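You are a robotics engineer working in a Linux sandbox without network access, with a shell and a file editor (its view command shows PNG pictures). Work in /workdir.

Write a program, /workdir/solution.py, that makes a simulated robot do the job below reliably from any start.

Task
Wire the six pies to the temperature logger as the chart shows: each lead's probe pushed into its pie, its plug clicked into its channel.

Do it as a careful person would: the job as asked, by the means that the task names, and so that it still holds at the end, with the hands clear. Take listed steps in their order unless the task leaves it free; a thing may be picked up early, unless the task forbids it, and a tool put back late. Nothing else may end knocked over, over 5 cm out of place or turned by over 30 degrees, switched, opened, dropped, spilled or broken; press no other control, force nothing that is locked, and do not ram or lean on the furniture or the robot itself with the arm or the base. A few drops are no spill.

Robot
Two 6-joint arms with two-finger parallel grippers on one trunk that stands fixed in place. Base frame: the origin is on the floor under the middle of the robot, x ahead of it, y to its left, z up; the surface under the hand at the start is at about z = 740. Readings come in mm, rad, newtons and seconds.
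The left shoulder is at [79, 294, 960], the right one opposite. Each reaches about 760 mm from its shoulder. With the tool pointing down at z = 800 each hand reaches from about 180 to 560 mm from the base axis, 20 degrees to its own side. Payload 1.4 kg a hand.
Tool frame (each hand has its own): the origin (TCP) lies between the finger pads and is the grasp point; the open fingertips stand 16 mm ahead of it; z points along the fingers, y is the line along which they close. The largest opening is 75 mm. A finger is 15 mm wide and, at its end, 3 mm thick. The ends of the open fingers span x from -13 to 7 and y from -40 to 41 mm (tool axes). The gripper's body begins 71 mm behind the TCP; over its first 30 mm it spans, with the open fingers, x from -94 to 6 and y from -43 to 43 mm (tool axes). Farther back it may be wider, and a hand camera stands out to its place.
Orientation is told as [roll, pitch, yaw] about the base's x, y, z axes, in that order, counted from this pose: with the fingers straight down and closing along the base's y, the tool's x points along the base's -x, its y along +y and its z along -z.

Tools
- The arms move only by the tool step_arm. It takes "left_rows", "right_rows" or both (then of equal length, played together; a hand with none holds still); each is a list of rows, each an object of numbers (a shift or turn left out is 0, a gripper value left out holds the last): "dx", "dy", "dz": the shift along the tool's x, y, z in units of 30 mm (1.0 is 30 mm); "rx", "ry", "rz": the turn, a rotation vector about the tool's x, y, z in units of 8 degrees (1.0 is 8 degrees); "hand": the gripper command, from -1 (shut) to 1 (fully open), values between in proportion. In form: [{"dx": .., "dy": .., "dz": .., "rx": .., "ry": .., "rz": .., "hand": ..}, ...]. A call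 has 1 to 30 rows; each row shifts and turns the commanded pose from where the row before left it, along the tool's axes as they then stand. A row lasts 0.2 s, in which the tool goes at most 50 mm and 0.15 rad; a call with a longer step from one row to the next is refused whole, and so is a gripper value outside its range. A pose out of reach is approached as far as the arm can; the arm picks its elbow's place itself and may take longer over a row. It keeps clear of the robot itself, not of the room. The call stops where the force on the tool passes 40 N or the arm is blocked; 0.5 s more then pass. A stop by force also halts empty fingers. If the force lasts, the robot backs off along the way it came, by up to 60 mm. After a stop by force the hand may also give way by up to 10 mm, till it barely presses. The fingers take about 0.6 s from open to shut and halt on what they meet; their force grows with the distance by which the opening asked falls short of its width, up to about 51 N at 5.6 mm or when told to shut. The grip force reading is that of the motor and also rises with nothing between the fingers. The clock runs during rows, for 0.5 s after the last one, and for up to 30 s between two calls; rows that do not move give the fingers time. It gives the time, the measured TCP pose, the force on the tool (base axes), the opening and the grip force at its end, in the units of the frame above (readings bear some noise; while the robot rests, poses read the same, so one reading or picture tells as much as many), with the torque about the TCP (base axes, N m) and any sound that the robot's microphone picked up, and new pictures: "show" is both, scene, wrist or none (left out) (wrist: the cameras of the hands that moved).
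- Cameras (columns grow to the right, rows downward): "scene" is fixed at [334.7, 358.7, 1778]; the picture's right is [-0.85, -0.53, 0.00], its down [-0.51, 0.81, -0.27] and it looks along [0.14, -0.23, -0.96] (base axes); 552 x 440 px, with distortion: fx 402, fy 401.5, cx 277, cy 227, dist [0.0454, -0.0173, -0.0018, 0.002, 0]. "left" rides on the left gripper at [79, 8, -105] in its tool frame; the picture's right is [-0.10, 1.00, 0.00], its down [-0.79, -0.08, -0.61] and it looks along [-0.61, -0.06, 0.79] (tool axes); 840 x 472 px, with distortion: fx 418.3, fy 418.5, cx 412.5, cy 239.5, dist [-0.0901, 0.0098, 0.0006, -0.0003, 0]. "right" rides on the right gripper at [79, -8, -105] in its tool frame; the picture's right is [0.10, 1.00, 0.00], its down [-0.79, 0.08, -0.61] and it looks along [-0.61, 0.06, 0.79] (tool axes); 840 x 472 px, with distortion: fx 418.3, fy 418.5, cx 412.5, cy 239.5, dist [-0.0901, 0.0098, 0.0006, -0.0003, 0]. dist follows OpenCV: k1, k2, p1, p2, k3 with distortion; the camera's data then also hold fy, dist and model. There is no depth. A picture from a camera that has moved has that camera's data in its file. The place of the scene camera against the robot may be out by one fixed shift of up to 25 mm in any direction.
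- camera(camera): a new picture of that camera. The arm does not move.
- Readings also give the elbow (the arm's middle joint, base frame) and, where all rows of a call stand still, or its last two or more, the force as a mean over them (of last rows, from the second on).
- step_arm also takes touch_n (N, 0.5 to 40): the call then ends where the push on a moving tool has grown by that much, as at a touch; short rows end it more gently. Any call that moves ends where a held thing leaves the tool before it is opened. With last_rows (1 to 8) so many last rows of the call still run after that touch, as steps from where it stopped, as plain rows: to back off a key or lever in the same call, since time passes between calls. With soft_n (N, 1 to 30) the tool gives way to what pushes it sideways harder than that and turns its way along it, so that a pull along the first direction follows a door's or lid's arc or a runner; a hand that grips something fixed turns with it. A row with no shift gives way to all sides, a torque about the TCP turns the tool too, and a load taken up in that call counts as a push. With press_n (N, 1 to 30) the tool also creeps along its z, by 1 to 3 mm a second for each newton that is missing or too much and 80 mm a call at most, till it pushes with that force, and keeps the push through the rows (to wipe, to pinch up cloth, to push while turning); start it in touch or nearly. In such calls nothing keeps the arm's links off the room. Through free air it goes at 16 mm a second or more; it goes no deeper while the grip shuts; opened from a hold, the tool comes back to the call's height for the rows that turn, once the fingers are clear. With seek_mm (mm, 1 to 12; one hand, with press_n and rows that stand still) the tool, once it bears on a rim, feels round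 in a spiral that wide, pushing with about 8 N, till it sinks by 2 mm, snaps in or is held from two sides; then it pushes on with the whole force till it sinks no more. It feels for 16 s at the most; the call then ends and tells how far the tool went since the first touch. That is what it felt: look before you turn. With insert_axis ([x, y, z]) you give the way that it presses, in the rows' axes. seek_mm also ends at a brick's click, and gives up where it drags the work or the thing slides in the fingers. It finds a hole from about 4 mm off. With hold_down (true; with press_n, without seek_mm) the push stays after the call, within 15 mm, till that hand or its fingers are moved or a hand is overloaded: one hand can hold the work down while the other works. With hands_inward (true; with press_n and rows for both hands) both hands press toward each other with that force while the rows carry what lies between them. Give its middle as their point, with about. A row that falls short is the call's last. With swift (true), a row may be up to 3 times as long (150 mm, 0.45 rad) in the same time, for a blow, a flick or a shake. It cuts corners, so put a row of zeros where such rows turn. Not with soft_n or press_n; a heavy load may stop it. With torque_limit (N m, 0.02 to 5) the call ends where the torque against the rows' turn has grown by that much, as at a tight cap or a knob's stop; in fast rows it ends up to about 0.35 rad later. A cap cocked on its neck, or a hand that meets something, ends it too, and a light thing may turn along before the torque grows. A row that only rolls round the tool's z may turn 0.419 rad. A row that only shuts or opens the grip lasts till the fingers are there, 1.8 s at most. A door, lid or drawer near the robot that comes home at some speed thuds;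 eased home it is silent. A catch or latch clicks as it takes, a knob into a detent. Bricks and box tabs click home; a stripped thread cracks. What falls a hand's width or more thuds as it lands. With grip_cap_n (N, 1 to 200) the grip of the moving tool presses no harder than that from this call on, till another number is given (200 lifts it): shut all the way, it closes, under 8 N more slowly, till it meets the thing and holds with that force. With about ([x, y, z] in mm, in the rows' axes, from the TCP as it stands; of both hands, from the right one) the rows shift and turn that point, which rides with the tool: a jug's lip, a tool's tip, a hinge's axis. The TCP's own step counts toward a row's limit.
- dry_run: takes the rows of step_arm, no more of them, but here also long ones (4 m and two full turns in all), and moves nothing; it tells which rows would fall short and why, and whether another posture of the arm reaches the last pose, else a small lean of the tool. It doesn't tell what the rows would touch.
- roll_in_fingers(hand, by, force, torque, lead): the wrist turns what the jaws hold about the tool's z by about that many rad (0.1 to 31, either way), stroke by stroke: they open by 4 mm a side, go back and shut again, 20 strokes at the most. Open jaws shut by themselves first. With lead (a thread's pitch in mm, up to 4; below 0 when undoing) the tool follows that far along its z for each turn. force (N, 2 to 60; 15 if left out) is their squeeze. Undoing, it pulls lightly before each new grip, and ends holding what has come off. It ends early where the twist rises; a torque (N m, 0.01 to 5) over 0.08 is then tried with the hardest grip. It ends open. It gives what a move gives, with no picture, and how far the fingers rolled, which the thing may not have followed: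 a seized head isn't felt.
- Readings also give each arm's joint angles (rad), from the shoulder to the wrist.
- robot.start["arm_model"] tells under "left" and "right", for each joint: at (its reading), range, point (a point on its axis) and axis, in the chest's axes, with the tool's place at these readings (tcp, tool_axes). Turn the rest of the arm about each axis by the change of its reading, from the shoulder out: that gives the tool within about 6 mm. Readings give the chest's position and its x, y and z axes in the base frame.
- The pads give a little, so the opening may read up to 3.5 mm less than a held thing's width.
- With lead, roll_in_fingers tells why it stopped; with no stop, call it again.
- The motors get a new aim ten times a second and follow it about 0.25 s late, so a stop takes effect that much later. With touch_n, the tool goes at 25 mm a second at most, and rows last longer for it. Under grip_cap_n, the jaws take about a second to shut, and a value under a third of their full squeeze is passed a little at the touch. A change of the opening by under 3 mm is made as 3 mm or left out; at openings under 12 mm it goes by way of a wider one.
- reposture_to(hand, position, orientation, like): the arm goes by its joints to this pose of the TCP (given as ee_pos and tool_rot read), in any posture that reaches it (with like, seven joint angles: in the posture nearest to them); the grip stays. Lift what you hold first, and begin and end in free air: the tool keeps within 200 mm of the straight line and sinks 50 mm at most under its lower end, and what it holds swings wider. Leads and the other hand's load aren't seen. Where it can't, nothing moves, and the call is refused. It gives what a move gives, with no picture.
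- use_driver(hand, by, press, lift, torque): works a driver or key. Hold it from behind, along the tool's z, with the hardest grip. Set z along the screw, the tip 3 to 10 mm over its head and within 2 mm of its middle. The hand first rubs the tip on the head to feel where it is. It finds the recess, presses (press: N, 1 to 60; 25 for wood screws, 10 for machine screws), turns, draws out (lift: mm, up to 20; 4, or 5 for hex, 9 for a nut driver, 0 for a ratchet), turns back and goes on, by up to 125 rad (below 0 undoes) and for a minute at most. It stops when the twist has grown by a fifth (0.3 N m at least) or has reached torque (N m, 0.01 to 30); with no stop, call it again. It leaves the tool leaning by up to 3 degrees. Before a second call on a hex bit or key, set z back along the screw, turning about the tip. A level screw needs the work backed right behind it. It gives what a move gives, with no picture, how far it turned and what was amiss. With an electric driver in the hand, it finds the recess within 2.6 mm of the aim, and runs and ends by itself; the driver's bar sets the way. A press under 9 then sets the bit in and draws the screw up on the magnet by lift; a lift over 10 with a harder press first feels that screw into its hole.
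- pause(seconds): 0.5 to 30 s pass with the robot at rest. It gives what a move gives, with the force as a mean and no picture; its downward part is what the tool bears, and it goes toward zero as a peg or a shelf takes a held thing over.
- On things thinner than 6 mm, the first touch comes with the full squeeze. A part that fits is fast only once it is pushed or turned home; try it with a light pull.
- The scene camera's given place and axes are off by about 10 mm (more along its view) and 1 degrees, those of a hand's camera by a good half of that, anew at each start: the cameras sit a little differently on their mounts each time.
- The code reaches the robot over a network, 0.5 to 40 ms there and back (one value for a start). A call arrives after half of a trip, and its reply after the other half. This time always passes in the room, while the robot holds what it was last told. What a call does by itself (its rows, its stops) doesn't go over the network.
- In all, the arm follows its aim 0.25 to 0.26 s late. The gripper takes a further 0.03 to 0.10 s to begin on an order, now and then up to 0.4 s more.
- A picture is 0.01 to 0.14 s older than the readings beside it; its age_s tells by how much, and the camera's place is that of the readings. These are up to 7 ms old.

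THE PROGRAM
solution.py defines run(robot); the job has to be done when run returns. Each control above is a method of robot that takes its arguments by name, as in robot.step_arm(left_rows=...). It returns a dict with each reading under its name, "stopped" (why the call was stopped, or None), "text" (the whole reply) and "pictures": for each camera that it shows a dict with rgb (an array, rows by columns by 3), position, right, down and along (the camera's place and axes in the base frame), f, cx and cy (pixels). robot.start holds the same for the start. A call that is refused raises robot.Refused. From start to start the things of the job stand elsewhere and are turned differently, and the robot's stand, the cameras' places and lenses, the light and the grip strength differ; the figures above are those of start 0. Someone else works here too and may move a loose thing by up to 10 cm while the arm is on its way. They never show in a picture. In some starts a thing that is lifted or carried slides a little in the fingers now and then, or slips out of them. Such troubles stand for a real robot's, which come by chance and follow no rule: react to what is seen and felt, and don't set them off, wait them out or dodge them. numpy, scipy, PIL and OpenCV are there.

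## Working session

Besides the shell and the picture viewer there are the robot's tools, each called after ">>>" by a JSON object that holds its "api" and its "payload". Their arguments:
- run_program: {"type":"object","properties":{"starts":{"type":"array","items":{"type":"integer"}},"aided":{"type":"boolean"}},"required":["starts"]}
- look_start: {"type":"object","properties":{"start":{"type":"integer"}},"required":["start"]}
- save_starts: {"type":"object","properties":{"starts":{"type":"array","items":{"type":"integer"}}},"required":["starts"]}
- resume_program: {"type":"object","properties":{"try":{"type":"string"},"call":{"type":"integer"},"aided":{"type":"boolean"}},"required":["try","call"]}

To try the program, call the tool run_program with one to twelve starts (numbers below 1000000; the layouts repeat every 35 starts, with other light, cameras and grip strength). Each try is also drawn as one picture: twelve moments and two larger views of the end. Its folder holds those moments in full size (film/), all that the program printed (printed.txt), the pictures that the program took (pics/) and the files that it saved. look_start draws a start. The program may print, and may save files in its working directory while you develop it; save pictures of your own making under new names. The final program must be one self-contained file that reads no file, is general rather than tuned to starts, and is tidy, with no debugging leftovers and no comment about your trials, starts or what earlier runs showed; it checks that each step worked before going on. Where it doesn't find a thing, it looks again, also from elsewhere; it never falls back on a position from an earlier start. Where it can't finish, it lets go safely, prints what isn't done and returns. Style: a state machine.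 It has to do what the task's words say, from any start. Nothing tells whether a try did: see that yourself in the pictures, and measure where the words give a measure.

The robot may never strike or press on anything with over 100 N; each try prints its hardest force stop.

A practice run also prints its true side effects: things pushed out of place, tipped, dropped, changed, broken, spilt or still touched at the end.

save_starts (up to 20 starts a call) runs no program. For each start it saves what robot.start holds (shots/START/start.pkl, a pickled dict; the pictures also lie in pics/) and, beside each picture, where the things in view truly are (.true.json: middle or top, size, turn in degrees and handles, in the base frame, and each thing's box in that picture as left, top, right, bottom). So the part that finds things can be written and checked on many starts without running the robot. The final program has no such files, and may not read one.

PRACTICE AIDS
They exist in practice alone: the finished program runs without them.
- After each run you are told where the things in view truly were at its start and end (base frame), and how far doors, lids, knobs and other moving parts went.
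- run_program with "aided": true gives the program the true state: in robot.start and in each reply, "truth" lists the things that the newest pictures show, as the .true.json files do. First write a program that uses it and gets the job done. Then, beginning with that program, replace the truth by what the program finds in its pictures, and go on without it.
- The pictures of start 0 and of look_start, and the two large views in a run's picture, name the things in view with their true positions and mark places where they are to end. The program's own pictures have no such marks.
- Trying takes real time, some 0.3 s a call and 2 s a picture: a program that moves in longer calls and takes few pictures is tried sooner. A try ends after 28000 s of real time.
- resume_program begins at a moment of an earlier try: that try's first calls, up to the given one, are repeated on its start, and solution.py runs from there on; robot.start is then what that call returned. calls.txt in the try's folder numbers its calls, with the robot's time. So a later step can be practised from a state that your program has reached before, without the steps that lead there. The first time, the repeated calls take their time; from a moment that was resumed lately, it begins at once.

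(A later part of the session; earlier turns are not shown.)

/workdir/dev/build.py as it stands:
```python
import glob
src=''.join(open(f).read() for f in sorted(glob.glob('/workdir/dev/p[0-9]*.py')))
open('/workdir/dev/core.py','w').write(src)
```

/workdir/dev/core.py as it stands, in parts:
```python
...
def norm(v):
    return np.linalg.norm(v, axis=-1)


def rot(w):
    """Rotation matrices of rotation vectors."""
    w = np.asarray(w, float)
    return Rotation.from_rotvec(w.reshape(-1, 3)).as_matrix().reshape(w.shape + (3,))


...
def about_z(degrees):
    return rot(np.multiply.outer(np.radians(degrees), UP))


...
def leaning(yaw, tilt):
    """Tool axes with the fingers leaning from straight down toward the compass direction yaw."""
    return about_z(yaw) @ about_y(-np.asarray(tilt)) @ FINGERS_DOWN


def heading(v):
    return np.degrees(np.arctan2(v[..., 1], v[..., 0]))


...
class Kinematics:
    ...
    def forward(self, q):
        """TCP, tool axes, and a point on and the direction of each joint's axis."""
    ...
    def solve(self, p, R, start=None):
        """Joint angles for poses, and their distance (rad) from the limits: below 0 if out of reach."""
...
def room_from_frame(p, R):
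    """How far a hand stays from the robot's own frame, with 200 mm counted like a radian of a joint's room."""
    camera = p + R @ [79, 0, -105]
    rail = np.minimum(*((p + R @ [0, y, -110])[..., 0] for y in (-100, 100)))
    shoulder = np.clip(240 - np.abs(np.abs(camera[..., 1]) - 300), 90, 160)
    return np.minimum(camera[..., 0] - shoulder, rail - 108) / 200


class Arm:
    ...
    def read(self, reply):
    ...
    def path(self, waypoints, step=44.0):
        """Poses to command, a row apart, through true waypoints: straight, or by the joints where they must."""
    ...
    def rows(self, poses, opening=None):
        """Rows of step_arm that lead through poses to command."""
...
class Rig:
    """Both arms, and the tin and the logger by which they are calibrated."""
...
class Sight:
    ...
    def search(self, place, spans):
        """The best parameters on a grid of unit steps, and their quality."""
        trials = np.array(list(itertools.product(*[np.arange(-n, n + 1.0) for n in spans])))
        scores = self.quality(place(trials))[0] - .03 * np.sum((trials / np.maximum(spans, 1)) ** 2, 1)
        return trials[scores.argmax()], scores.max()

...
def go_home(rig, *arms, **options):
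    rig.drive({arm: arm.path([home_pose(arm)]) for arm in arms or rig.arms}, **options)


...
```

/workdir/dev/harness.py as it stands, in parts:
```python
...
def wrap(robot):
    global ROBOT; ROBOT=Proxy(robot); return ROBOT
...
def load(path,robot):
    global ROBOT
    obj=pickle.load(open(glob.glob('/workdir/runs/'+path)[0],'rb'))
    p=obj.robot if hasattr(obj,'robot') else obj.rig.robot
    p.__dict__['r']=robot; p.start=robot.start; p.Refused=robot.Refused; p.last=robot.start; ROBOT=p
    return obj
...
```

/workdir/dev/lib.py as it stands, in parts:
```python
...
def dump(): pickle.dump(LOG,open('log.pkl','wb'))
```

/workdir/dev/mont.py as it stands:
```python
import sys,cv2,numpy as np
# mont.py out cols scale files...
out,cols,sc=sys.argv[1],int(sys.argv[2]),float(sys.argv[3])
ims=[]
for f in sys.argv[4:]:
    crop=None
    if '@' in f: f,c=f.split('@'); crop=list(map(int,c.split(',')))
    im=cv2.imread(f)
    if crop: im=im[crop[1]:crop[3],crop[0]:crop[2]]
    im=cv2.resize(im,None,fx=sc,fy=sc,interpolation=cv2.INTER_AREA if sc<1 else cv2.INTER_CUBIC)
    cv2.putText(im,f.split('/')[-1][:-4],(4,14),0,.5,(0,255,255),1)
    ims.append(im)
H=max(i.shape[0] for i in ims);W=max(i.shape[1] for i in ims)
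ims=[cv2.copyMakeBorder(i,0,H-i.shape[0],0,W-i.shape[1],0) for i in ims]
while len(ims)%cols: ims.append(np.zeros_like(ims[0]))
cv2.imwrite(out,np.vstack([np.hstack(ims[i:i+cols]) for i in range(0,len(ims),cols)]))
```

```bash
cd /workdir; cat > solution.py <<'E'
import sys; sys.path.insert(0,'/workdir/dev')
from core import *
import harness as H, time, pickle, os
def run(robot):
    robot=H.wrap(robot); rig=Rig(robot); go_home(rig)
    rng=np.random.default_rng(int(os.getcwd().split('start')[-1])); out=[]
    t0=time.time()
    while len(out)<1100:
        arm=rig.arms[len(out)%2]; s=arm.side
        p=np.array([rng.uniform(170,400),s*rng.uniform(-200,420),rng.uniform(745,950)])
        yaw=heading(p-arm.base)+rng.uniform(-60,60); tilt=rng.uniform(-5,55)
        R=rot(np.radians(rng.uniform(-20,20))*about_z(yaw)[:,0])@leaning(yaw,tilt)
        q,room=arm.kin.solve(p,R,arm.q)
        if room<.02: continue
        keep=arm.commanded; rows=arm.rows([(p,R)]); arm.commanded=keep
        r=robot.r.dry_run(**{arm.name+'_rows':rows})
        out.append((arm.name,p,R,q,arm.kin.forward(q)[2],r['text']))
    pickle.dump(out,open('map.pkl','wb')); print(time.time()-t0, robot.r.pause(seconds=.5)['t'])
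E
python3 dev/build.py
```

```text
(no output)
```

>>> {"api": "run_program", "payload": {"starts": [0,1,2,3]}}

```text
start 0: the program ran to its end; ended at 25 s after 1102 calls; force stops 0; side effects: none; picture: runs/023_start0/film.png
truly, at the start (base frame, mm): red lead middle [533.0, 528.0, 743.0]; red probe middle [405.0, 489.0, 746.0], turned -65.0 degrees; red plug middle [426.0, 457.0, 746.0], turned -65.0 degrees; blue lead middle [609.0, 323.0, 743.0]; blue probe middle [493.0, 390.0, 746.0], turned -112.0 degrees; blue plug middle [485.0, 353.0, 746.0], turned -112.0 degrees; green lead middle [584.0, 233.0, 743.0]; green probe middle [461.0, 288.0, 746.0], turned -106.0 degrees; green plug middle [457.0, 250.0, 746.0], turned -106.0 degrees; black lead middle [498.0, -160.0, 743.0]; black probe middle [372.0, -112.0, 746.0], turned -103.0 degrees; black plug middle [370.0, -151.0, 746.0], turned -103.0 degrees; white lead middle [580.0, -225.0, 743.0]; white probe middle [445.0, -223.0, 746.0], turned -83.0 degrees; white plug middle [456.0, -260.0, 746.0], turned -83.0 degrees; purple lead middle [537.0, -385.0, 743.0]
truly, at the end (base frame, mm): red lead middle [533.0, 528.0, 743.0]; red probe middle [405.0, 489.0, 746.0], turned -65.0 degrees; red plug middle [426.0, 457.0, 746.0], turned -65.0 degrees; blue lead middle [609.0, 323.0, 743.0]; blue probe middle [493.0, 390.0, 746.0], turned -112.0 degrees; blue plug middle [485.0, 353.0, 746.0], turned -112.0 degrees; green lead middle [584.0, 233.0, 743.0]; green probe middle [461.0, 288.0, 746.0], turned -106.0 degrees; green plug middle [457.0, 250.0, 746.0], turned -106.0 degrees; black lead middle [498.0, -160.0, 743.0]; black probe middle [372.0, -112.0, 746.0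], turned -103.0 degrees; black plug middle [370.0, -151.0, 746.0], turned -103.0 degrees; white lead middle [580.0, -225.0, 743.0]; white probe middle [445.0, -223.0, 746.0], turned -83.0 degrees; white plug middle [456.0, -260.0, 746.0], turned -83.0 degrees; purple lead middle [537.0, -385.0, 743.0]
140.28941249847412 25.0

start 1: the program ran to its end; ended at 20 s after 1102 calls; force stops 0; side effects: none; picture: runs/023_start1/film.png
truly, at the start (base frame, mm): red lead middle [410.0, 470.0, 743.0]; red probe middle [275.0, 465.0, 746.0], turned -80.0 degrees; red plug middle [288.0, 429.0, 746.0], turned -80.0 degrees; blue lead middle [503.0, 339.0, 744.0]; blue probe middle [375.0, 387.0, 746.0], turned -102.0 degrees; blue plug middle [378.0, 345.0, 746.0], turned -106.0 degrees; green lead middle [436.0, 317.0, 743.0]; green probe middle [303.0, 304.0, 746.0], turned -76.0 degrees; green plug middle [317.0, 269.0, 746.0], turned -76.0 degrees; black lead middle [473.0, -164.0, 743.0]; black probe middle [342.0, -135.0, 746.0], turned -94.0 degrees; black plug middle [345.0, -173.0, 746.0], turned -94.0 degrees; white lead middle [365.0, -208.0, 743.0]; white probe middle [238.0, -164.0, 746.0], turned -101.0 degrees; white plug middle [237.0, -203.0, 746.0], turned -101.0 degrees; purple lead middle [431.0, -257.0, 744.0]
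truly, at the end (base frame, mm): red lead middle [410.0, 470.0, 743.0]; red probe middle [275.0, 465.0, 746.0], turned -80.0 degrees; red plug middle [288.0, 429.0, 746.0], turned -80.0 degrees; blue lead middle [503.0, 339.0, 744.0]; blue probe middle [375.0, 387.0, 746.0], turned -102.0 degrees; blue plug middle [378.0, 345.0, 746.0], turned -106.0 degrees; green lead middle [436.0, 317.0, 743.0]; green probe middle [303.0, 304.0, 746.0], turned -76.0 degrees; green plug middle [317.0, 269.0, 746.0], turned -76.0 degrees; black lead middle [473.0, -164.0, 743.0]; black probe middle [342.0, -135.0, 746.0], turned -94.0 degrees; black plug middle [345.0, -173.0, 746.0], turned -94.0 degrees; white lead middle [365.0, -208.0, 743.0]; white probe middle [238.0, -164.0, 746.0], turned -101.0 degrees; white plug middle [237.0, -203.0, 746.0], turned -101.0 degrees; purple lead middle [431.0, -257.0, 744.0]
134.70598793029785 20.5

start 2: the program ran to its end; ended at 50 s after 1102 calls; force stops 0; side effects: none; picture: runs/023_start2/film.png
truly, at the start (base frame, mm): red lead middle [527.0, 357.0, 744.0]; red probe middle [400.0, 395.0, 746.0], turned -97.0 degrees; red plug middle [398.0, 360.0, 746.0], turned -98.0 degrees; blue lead middle [461.0, 359.0, 743.0]; blue probe middle [343.0, 296.0, 746.0], turned -54.0 degrees; blue plug middle [370.0, 269.0, 746.0], turned -54.0 degrees; green lead middle [406.0, 145.0, 743.0]; green probe middle [290.0, 212.0, 746.0], turned -112.0 degrees; green plug middle [281.0, 175.0, 746.0], turned -112.0 degrees; black lead middle [411.0, -266.0, 743.0]; black probe middle [282.0, -230.0, 746.0], turned -97.0 degrees; black plug middle [283.0, -269.0, 746.0], turned -97.0 degrees; white lead middle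 [420.0, -354.0, 743.0]; white probe middle [289.0, -326.0, 746.0], turned -94.0 degrees; white plug middle [292.0, -364.0, 746.0], turned -94.0 degrees; purple lead middle [522.0, -450.0, 743.0]
truly, at the end (base frame, mm): red lead middle [527.0, 357.0, 744.0]; red probe middle [400.0, 395.0, 746.0], turned -97.0 degrees; red plug middle [398.0, 360.0, 746.0], turned -98.0 degrees; blue lead middle [461.0, 359.0, 743.0]; blue probe middle [343.0, 296.0, 746.0], turned -54.0 degrees; blue plug middle [370.0, 269.0, 746.0], turned -54.0 degrees; green lead middle [406.0, 145.0, 743.0]; green probe middle [290.0, 212.0, 746.0], turned -112.0 degrees; green plug middle [281.0, 175.0, 746.0], turned -112.0 degrees; black lead middle [411.0, -266.0, 743.0]; black probe middle [282.0, -230.0, 746.0], turned -97.0 degrees; black plug middle [283.0, -269.0, 746.0], turned -97.0 degrees; white lead middle [420.0, -354.0, 743.0]; white probe middle [289.0, -326.0, 746.0], turned -94.0 degrees; white plug middle [292.0, -364.0, 746.0], turned -94.0 degrees; purple lead middle [522.0, -450.0, 743.0]
174.98986148834229 50.2

start 3: the program ran to its end; ended at 17 s after 1102 calls; force stops 0; side effects: none; picture: runs/023_start3/film.png
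truly, at the start (base frame, mm): red lead middle [463.0, 359.0, 743.0]; red probe middle [332.0, 412.0, 746.0], turned -104.0 degrees; red plug middle [342.0, 370.0, 746.0], turned -108.0 degrees; blue lead middle [519.0, 331.0, 744.0]; blue probe middle [382.0, 302.0, 746.0], turned -75.0 degrees; blue plug middle [423.0, 250.0, 746.0], turned -63.0 degrees; green lead middle [434.0, 129.0, 743.0]; green probe middle [308.0, 166.0, 746.0], turned -104.0 degrees; green plug middle [305.0, 128.0, 746.0], turned -104.0 degrees; black lead middle [551.0, -160.0, 743.0]; black probe middle [426.0, -209.0, 746.0], turned -60.0 degrees; black plug middle [451.0, -239.0, 746.0], turned -60.0 degrees; white lead middle [404.0, -294.0, 743.0]; white probe middle [270.0, -289.0, 746.0], turned -84.0 degrees; white plug middle [280.0, -326.0, 746.0], turned -84.0 degrees; purple lead middle [438.0, -464.0, 743.0]
truly, at the end (base frame, mm): red lead middle [463.0, 359.0, 743.0]; red probe middle [332.0, 412.0, 746.0], turned -104.0 degrees; red plug middle [342.0, 370.0, 746.0], turned -108.0 degrees; blue lead middle [519.0, 331.0, 744.0]; blue probe middle [382.0, 302.0, 746.0], turned -75.0 degrees; blue plug middle [423.0, 250.0, 746.0], turned -63.0 degrees; green lead middle [434.0, 129.0, 743.0]; green probe middle [308.0, 166.0, 746.0], turned -104.0 degrees; green plug middle [305.0, 128.0, 746.0], turned -104.0 degrees; black lead middle [551.0, -160.0, 743.0]; black probe middle [426.0, -209.0, 746.0], turned -60.0 degrees; black plug middle [451.0, -239.0, 746.0], turned -60.0 degrees; white lead middle [404.0, -294.0, 743.0]; white probe middle [270.0, -289.0, 746.0], turned -84.0 degrees; white plug middle [280.0, -326.0, 746.0], turned -84.0 degrees; purple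 lead middle [438.0, -464.0, 743.0]
129.48573899269104 16.9
```

```bash
cd /workdir; cat > dev/t29.py <<'E'
import sys,pickle,glob,re; sys.path.insert(0,'dev')
from core import *
from collections import Counter
np.set_printoptions(precision=1,suppress=True,linewidth=200)
D=sum([pickle.load(open(f,'rb')) for f in sorted(glob.glob('runs/023*/map.pkl'))],[])
why=lambda t:'ok' if 'every row' in t else re.search(r'row 1: ([^;]*)',t).group(1)
W=np.array([why(d[5]) for d in D]); print(Counter(W))
s=np.array([1 if d[0]=='left' else -1 for d in D]); P=np.array([d[1] for d in D]); R=np.array([d[2] for d in D]); Q=np.array([d[3] for d in D]); J=np.array([d[4] for d in D])
rm=room_from_frame(P,R)
for w in set(W): print(w,'model ok',(rm[W==w]>0).sum(),'model bad',(rm[W==w]<=0).sum())
print(J[0],P[0],R[0])
print(((J-P[:,None])@R)[:3])
import matplotlib; matplotlib.use('Agg'); import matplotlib.pyplot as plt
pts={'cam':P+R@[79,0,-105],'j4':J[:,3],'j5':J[:,4],'j6':J[:,5],'body':P+R@[-94,0,-85]}
fig,ax=plt.subplots(2,5,figsize=(20,10))
m=(rm>0)&((W=='ok')|np.array(['body' in w for w in W]))
for k,(n,x) in enumerate(pts.items()):
    for r,(a,b) in enumerate(((x[:,1]*s,x[:,0]),(x[:,2],x[:,0]))):
        ax[r,k].scatter(a[m&(W=='ok')],b[m&(W=='ok')],s=2,c='g'); ax[r,k].scatter(a[m&(W!='ok')],b[m&(W!='ok')],s=6,c='r'); ax[r,k].set_title(n)
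plt.tight_layout(); plt.savefig('o.png',dpi=80)
E
python3 dev/t29.py
```

```text
Counter({np.str_('ok'): 3528, np.str_("the arm would meet the robot's body"): 871, np.str_('the arm would meet the other arm'): 1})
ok model ok 3189 model bad 339
the arm would meet the other arm model ok 0 model bad 1
the arm would meet the robot's body model ok 313 model bad 558
[[  60.1  300.2  919.2]
 [  74.4  286.2  960.1]
 [ 183.5  179.6 1175.6]
 [ 275.9   89.3  959. ]
 [ 329.    37.5  919.8]
 [ 303.8   34.9  873.2]] [316.5 -32.7 753.4] [[ 0.4  0.9 -0. ]
 [ 0.6 -0.3 -0.7]
 [-0.7  0.3 -0.7]]
[[[ -19.5 -294.6 -341.9]
  [ -48.9 -265.5 -360.8]
  [-209.1  -70.6 -438.6]
  [ -79.9  -18.9 -228.2]
  [ -62.3   35.  -166.4]
  [ -43.9    0.  -131. ]]

 [[  23.7  167.3 -199.6]
  [  -5.   136.4 -216.9]
  [-152.7  143.1 -435.6]
  [ -77.8   18.4 -229.5]
  [ -62.8  -34.7 -166.3]
  [ -44.     0.  -131. ]]

 [[ 277.8 -356.8 -346.8]
  [ 238.6 -341.5 -364.2]
  [  15.1 -204.3 -394.2]
  [ -65.5  -30.3 -230.3]
  [ -76.2   22.9 -166.4]
  [ -43.9    0.  -131. ]]]Traceback (most recent call last):
  File "/workdir/dev/t29.py", line 13, in <module>
    import matplotlib; matplotlib.use('Agg'); import matplotlib.pyplot as plt
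    ^^^^^^^^^^^^^^^^^
ModuleNotFoundError: No module named 'matplotlib'
```

```bash
cd /workdir; cat > dev/plot.py <<'E'
import numpy as np, cv2
def scatter(sets,title='',size=(400,400),lim=None):
    X=np.concatenate([s[0] for s in sets]); Y=np.concatenate([s[1] for s in sets])
    x0,x1,y0,y1=lim or (X.min(),X.max(),Y.min(),Y.max())
    im=np.full((size[1],size[0],3),255,np.uint8)
    f=lambda x,y:(int(30+(x-x0)/(x1-x0)*(size[0]-35)),int(size[1]-20-(y-y0)/(y1-y0)*(size[1]-35)))
    def ticks(a,b):
        st=10**np.floor(np.log10((b-a)/3)); st*=[k for k in(1,2,5,10) if (b-a)/st/k<8][0]; return np.arange(np.ceil(a/st)*st,b,st)
    for t in ticks(x0,x1): cv2.line(im,f(t,y0),f(t,y1),(225,225,225)); cv2.putText(im,f'{t:g}',(f(t,y0)[0]-10,size[1]-5),0,.35,0)
    for t in ticks(y0,y1): cv2.line(im,f(x0,t),f(x1,t),(225,225,225)); cv2.putText(im,f'{t:g}',(0,f(x0,t)[1]),0,.35,0)
    for x,y,c,r in sets:
        for a,b in zip(x,y): cv2.circle(im,f(a,b),r,c,-1)
    cv2.putText(im,title,(40,12),0,.45,0); return im
E
python3 - <<'E'
import re
s=open('/workdir/dev/t29.py').read()
s=s[:s.index('print(J[0]')]+'''
from plot import scatter
pts={'cam':P+R@[79,0,-105],'j4':J[:,3],'j5':J[:,4],'j6':J[:,5],'body':P+R@[-94,0,-85]}
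ok=W=='ok'
if __name__=='__main__':
    rows=[[scatter([(a[ok],x[ok,0],(0,160,0),1),(a[~ok],x[~ok,0],(0,0,255),1)],n) for n,x in pts.items() for a in [x[:,1]*s if r==0 else x[:,2]]] for r in (0,1)]
    cv2.imwrite('o.png',np.vstack([np.hstack(r) for r in rows]))
'''
open('/workdir/dev/t29.py','w').write(s)
E
python3 dev/t29.py
```

```text
Counter({np.str_('ok'): 3528, np.str_("the arm would meet the robot's body"): 871, np.str_('the arm would meet the other arm'): 1})
ok model ok 3189 model bad 339
the arm would meet the robot's body model ok 313 model bad 558
the arm would meet the other arm model ok 0 model bad 1
```

View /workdir/o.png

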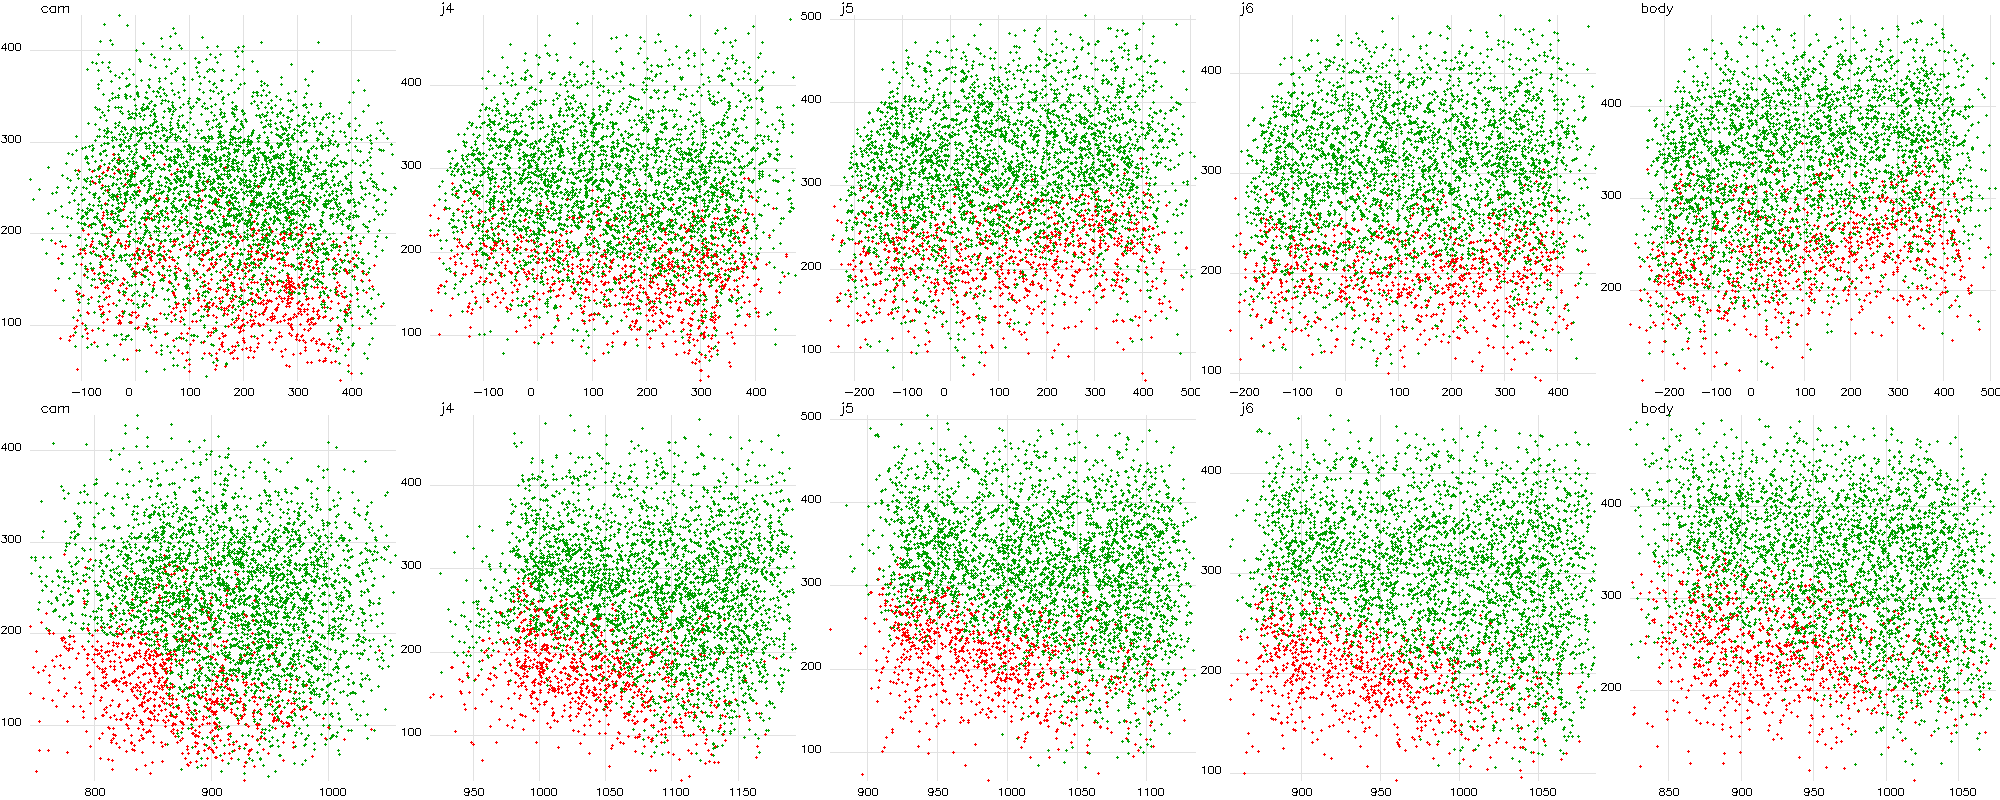

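```bash
cd /workdir; cat > dev/t30.py <<'E'
from t29 import *
from scipy.optimize import minimize
y=np.where(ok,1.,-1.)
def sdbox(X,lo,hi):
    o=np.maximum(lo-X,X-hi); return norm(np.maximum(o,0))+np.minimum(o.max(-1),0)
def model(x,n):
    S=x[:4*n].reshape(n,4); b=x[4*n:]
    X=P[:,None]+np.einsum('nij,nkj->nki',R,S[None,:,:3]*np.c_[np.ones(len(s)),s,np.ones(len(s))][:,None]); X[...,1]*=s[:,None]
    d=np.stack([sdbox(X,np.array([-500,-900,0]),np.array([b[0],900,b[1]])),
       sdbox(X,np.array([-500,300-b[3],0]),np.array([b[2],300+b[3],b[4]])),
       sdbox(X,np.array([-500,-b[6],0]),np.array([b[5],b[6],b[7]]))],-1)-S[:,3][:,None]
    return d
def loss(x,n,T):
    d=model(x,n).min((1,2)); return np.logaddexp(0,-y*d/T).mean()
rng=np.random.default_rng(int(sys.argv[1])); best=None
for it in range(3):
    n=4; x=np.r_[(np.array([[79,0,-105,40],[0,60,-110,50],[0,-60,-110,50],[-44,0,-130,50.]])+rng.normal(0,15,(4,4))).ravel(),np.array([90,860,110,60,930,40,100,1300])+rng.normal(0,15,8)]
    for T in (12,4):
        x=minimize(lambda v:loss(v*30,n,T),x/30,method='BFGS',options=dict(maxiter=50,eps=1e-2)).x*30
    d=model(x,n); m=d.min((1,2))
    print('err',(m*y<0).sum(),x[:4*n].reshape(n,4).round().tolist(),x[4*n:].round(),Counter(np.unravel_index(k.argmin(),k.shape) for k in d[~ok]).most_common(8).__repr__().replace('np.int64',''),flush=True)
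E
(timeout 550 python3 dev/t30.py 0 | tail -3 & timeout 550 python3 dev/t30.py 1 | tail -3; wait)
```

```text
err 144 [[77.0, 12.0, -133.0, 46.0], [5.0, 31.0, -144.0, 62.0], [-32.0, -7.0, -41.0, 86.0], [-56.0, -2.0, -137.0, 58.0]] [ 140.  844.   90.   33.  979.  -31.  114. 1315.] [(((2), (0)), 348), (((0), (0)), 313), (((0), (1)), 162), (((1), (1)), 38), (((2), (1)), 7), (((3), (1)), 2), (((1), (0)), 2)]
err 143 [[73.0, 14.0, -136.0, 54.0], [4.0, 40.0, -55.0, 50.0], [-23.0, -22.0, -38.0, 77.0], [-52.0, -23.0, -126.0, 50.0]] [ 135.  844.   84.   31.  982.  -31.   97. 1292.] [(((2), (0)), 337), (((0), (0)), 310), (((0), (1)), 178), (((1), (0)), 32), (((2), (1)), 7), (((1), (1)), 5), (((3), (1)), 3)]
err 141 [[72.0, 14.0, -137.0, 53.0], [2.0, 39.0, -55.0, 50.0], [-24.0, -20.0, -40.0, 78.0], [-43.0, 4.0, -145.0, 33.0]] [ 135.  845.   86.   32.  983.  -28.  112. 1296.] [(((2), (0)), 342), (((0), (0)), 309), (((0), (1)), 178), (((1), (0)), 30), (((2), (1)), 8), (((1), (1)), 5)]
err 145 [[73.0, 14.0, -137.0, 54.0], [-8.0, 30.0, -54.0, 64.0], [-24.0, -21.0, -39.0, 79.0], [-79.0, -3.0, -149.0, 39.0]] [ 133.  843.   84.   31.  982.  -32.   82. 1305.] [(((2), (0)), 337), (((0), (0)), 312), (((0), (1)), 178), (((1), (0)), 32), (((2), (1)), 8), (((1), (1)), 5)]
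err 142 [[77.0, 12.0, -132.0, 45.0], [-6.0, 34.0, -145.0, 66.0], [-29.0, -11.0, -38.0, 80.0], [-69.0, -6.0, -109.0, 72.0]] [ 141.  844.   92.   34.  979.  -25.  116. 1329.] [(((2), (0)), 343), (((0), (0)), 311), (((0), (1)), 161), (((1), (1)), 42), (((2), (1)), 7), (((3), (0)), 5), (((1), (0)), 2), (((3), (1)), 1)]
err 126 [[74.0, 13.0, -131.0, 43.0], [-2.0, 40.0, -156.0, 56.0], [-12.0, -20.0, -14.0, 52.0], [-27.0, -29.0, -64.0, 63.0]] [ 146.  846.   94.   35.  983.  -17.   99. 1310.] [(((0), (0)), 306), (((3), (0)), 185), (((2), (0)), 164), (((0), (1)), 162), (((1), (1)), 42), (((3), (1)), 10), (((1), (0)), 3)]
```

```bash
cd /workdir; cat > dev/t30.py <<'E'
from t29 import *
from scipy.optimize import minimize
y=np.where(ok,1.,-1.); st=np.arange(len(y))//1100
def sdbox(X,lo,hi):
    o=np.maximum(lo-X,X-hi); return norm(np.maximum(o,0))+np.minimum(o.max(-1),0)
keep=np.ones(len(y),bool)
def model(x,n,mirror):
    S=x[:4*n].reshape(n,4); b=x[4*n:]; s_=s[keep]
    X=P[keep,None]+np.einsum('nij,nkj->nki',R[keep],S[None,:,:3]*np.c_[np.ones(len(s_)),s_ if mirror else np.ones(len(s_)),np.ones(len(s_))][:,None]); X[...,1]*=s_[:,None]
    d=np.stack([sdbox(X,np.array([-500,-b[5],0]),np.array([b[0],b[5],b[1]])),
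       sdbox(X,np.array([-500,300-b[3],0]),np.array([b[2],300+b[3],b[4]]))],-1)-S[:,3][:,None]
    return d
def loss(x,n,T,mirror):
    d=model(x,n,mirror).min((1,2)); return np.logaddexp(0,-y[keep]*d/T).mean()
if __name__=='__main__':
  mirror=int(sys.argv[1]); rng=np.random.default_rng(mirror)
  for it in range(3):
    n=6; x=np.r_[(np.array([[75,10,-133,40],[0,45,-100,40],[0,-45,-100,40],[-44,0,-130,50.],[0,30,0,20],[0,-30,0,20]])+rng.normal(0,8,(n,4))).ravel(),np.array([146,846,94,35,983,380])+rng.normal(0,5,6)]
    keep[:]=True
    for T in (8,3,1.5):
        x=minimize(lambda v:loss(v*30,n,T,mirror),x/30,method='BFGS',options=dict(maxiter=60,eps=1e-2)).x*30
        keep[:]=True; keep[:]=np.abs(model(x,n,mirror).min((1,2)))<35
    keep[:]=True
    d=model(x,n,mirror); m=d.min((1,2))
    print(mirror,'err',[(m*y<0)[st==k].sum().item() for k in range(4)],'worst',np.sort(m[~ok])[-5:],x[:4*n].reshape(n,4).round().tolist(),x[4*n:].round(),np.bincount(d[~ok].reshape(-1,2*n).argmin(1),minlength=2*n),flush=True)
E
(timeout 550 python3 dev/t30.py 0 | tail -3 & timeout 550 python3 dev/t30.py 1 | tail -3; wait)
```

```text
0 err [39, 32, 32, 34] worst [18.6 25.5 31.8 49.6 56.2] [[81.0, -2.0, -131.0, 42.0], [-46.0, 3.0, -76.0, 93.0], [-11.0, -35.0, -48.0, 52.0], [-63.0, -2.0, -140.0, 44.0], [-0.0, 37.0, -7.0, 38.0], [12.0, -37.0, -3.0, 32.0]] [142. 845.  87.  42. 986. 411.] [307 160 135  18  78   1   0   0  97   0  76   0]
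0 err [37, 36, 34, 31] worst [18.5 19.3 34.2 52.4 53.2] [[78.0, -1.0, -134.0, 44.0], [-34.0, 16.0, -71.0, 82.0], [-61.0, -48.0, -60.0, 44.0], [-52.0, -37.0, -127.0, 54.0], [2.0, 38.0, -8.0, 38.0], [1.0, -36.0, -16.0, 45.0]] [ 139.  847.   86.   33. 1004.  408.] [323 155 113   9  27   0   3  11  86   0 145   0]
0 err [36, 35, 34, 32] worst [23.2 26.2 32.  50.4 56.4] [[79.0, -3.0, -133.0, 42.0], [-37.0, 13.0, -74.0, 83.0], [-19.0, -38.0, -61.0, 56.0], [-36.0, -5.0, -116.0, 40.0], [-0.0, 36.0, -9.0, 38.0], [13.0, -40.0, -6.0, 31.0]] [142. 848.  87.  40. 991. 409.] [306 160 111  13 100   3   0   0  90   0  88   1]
1 err [27, 26, 32, 24] worst [19.  19.6 31.9 36.8 54.5] [[79.0, 13.0, -130.0, 45.0], [1.0, 39.0, -152.0, 59.0], [-24.0, -37.0, -64.0, 60.0], [-50.0, 0.0, -132.0, 54.0], [-14.0, 52.0, -20.0, 32.0], [3.0, -34.0, -5.0, 39.0]] [142. 842.  89.  34. 979. 420.] [301 162   2  36 173   8   0   2  12   0 176   0]
1 err [30, 25, 28, 19] worst [19.2 19.3 23.9 33.7 55.4] [[78.0, 13.0, -131.0, 43.0], [4.0, 62.0, -155.0, 35.0], [-26.0, -28.0, -64.0, 66.0], [-46.0, -5.0, -129.0, 48.0], [0.0, 43.0, -51.0, 40.0], [7.0, -40.0, -1.0, 30.0]] [144. 844.  91.  36. 981. 421.] [295 166   1  27 199   8   0   3  23   1 149   0]
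1 err [30, 32, 30, 22] worst [20.3 20.5 28.8 40.4 55.3] [[74.0, 14.0, -131.0, 49.0], [-22.0, 22.0, -95.0, 75.0], [-26.0, -27.0, -64.0, 70.0], [-50.0, 6.0, -128.0, 57.0], [-3.0, 18.0, -1.0, 15.0], [8.0, -43.0, -0.0, 30.0]] [142. 843.  89.  34. 977. 417.] [298 172  26  19 205   7   0   0   0   0 145   0]
```

```bash
cd /workdir; cat > dev/t31.py <<'E'
from t30 import *
import t30
def full(v):
    S=[np.r_[v[0:4]],np.r_[v[4:8]],np.r_[v[4:8]]*[1,-1,1,1],np.r_[v[8:12]],np.r_[v[8:12]]*[1,-1,1,1],np.r_[v[12:16]],np.r_[v[12:16]]*[1,-1,1,1]]
    return np.r_[np.ravel(S),v[16:]]
v=np.array([79,13,-130,45,-26,28,-64,66,0,45,-150,50,3,40,-3,32,143,843,90,35,980,420.])
for T in (4,2):
    keep[:]=True; keep[:]=np.abs(model(full(v),7,1).min((1,2)))<35
    v=minimize(lambda v:loss(full(v*30),7,T,1),v/30,method='BFGS',options=dict(maxiter=60,eps=1e-2)).x*30
keep[:]=True; m=model(full(v.round()),7,1).min((1,2))
print(v.round(),(m*y<0).sum(),np.sort(m[~ok])[-30:],np.sort(m[ok])[:20])
for i in np.flatnonzero(~ok&(m>14)): print(D[i][0],P[i],R[i][:,2],Q[i],m[i].round(),D[i][5][70:130])
E
python3 dev/t31.py
```

```text
Counter({np.str_('ok'): 3528, np.str_("the arm would meet the robot's body"): 871, np.str_('the arm would meet the other arm'): 1})
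the arm would meet the robot's body model ok 313 model bad 558
the arm would meet the other arm model ok 0 model bad 1
ok model ok 3189 model bad 339
[  76.   14. -132.   46.  -30.   20.  -65.   75.  -12.   49. -187.   28.    4.   38.   -4.   34.  142.  845.   89.   34.  983.  420.] 115 [ 4.1  4.3  4.5  4.9  4.9  5.2  5.3  5.9  5.9  6.2  6.2  6.3  6.3  6.8  7.1  8.7  8.9  9.1  9.2  9.4 13.2 13.9 14.1 16.7 17.9 19.  19.3 25.4 42.3 54.5] [-8.5 -8.  -7.8 -7.6 -6.4 -6.2 -6.2 -5.7 -5.7 -5.2 -4.8 -4.5 -4.5 -4.5 -4.4 -4.4 -4.3 -4.2 -4.2 -4.2]
right [ 206.6 -247.7  856.8] [ 0.4 -0.4 -0.8] [ 0.7 -0.3  2.6  0.8  2.2  1. ] 17.0 t's body; short by 77.0 mm and 0.314 rad; another posture of
left [ 173.9 -177.1  941.9] [ 0.3 -0.1 -0.9] [ 1.5  1.   0.6  1.4  1.9 -0.6] 55.0  arm; short by 19.0 mm and 0.07 rad; no clear posture reache
right [ 190.6 -116.4  879.1] [ 0.6  0.2 -0.8] [ 1.1 -0.5  2.7  0.4  2.   0.8] 18.0 t's body; short by 129.0 mm and 0.332 rad; another posture o
right [ 180.2 -239.1  902.6] [-0.1  0.2 -1. ] [ 0.3 -0.3  2.4  1.1  1.4 -0.3] 19.0 t's body; short by 4.0 mm and 0.017 rad; no clear posture re
right [ 203.8 -118.2  923.5] [ 0.7  0.2 -0.6] [ 1.3 -0.6  2.6  0.5  2.3  0.7] 42.0 t's body; short by 113.0 mm and 0.419 rad; another posture o
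left [183.9 314.2 932.4] [ 0.2 -0.3 -0.9] [-0.5 -0.5  2.4  1.2  1.2 -0.4] 14.0 's body; short by 6.0 mm and 0.017 rad; no clear posture rea
right [ 173.6 -325.3  936.9] [ 0.1  0.  -1. ] [-0.4 -0.5  2.4  1.2  1.5  0.1] 25.0 t's body; short by 3.0 mm and 0.017 rad; no clear posture re
left [178.9  59.  888.4] [ 0.5 -0.5 -0.7] [ 1.2 -0.4  2.7  0.2  1.9  0.7] 19.0 's body; short by 151.0 mm and 0.401 rad; another posture of
```

```bash
cd /workdir; ls runs/021_start1/dbg | tr '\n' ' '; python3 dev/mont.py o.png 6 1.6 runs/021_start1/dbg/*watch.png
```

```text
0067_ends.png 0069_ends.png 0071_refit.png 0073_refit.png 0077_refit.png 0080_refit.png 0083_hand.png 0086_watch.png 0089_watch.png 0091_watch.png 0093_watch.png 0096_watch.png 0099_hand.png 0102_aim.png 0102_hand.png 0116_left.png 0119_ends.png 0121_ends.png 0123_refit.png 0125_refit.png 0129_refit.png 0132_refit.png 0135_refit.png 0138_hand.png 0141_watch.png 0144_watch.png 0146_watch.png 0148_watch.png 0150_watch.png 0153_watch.png 0156_hand.png 0157_trouble.png 
```

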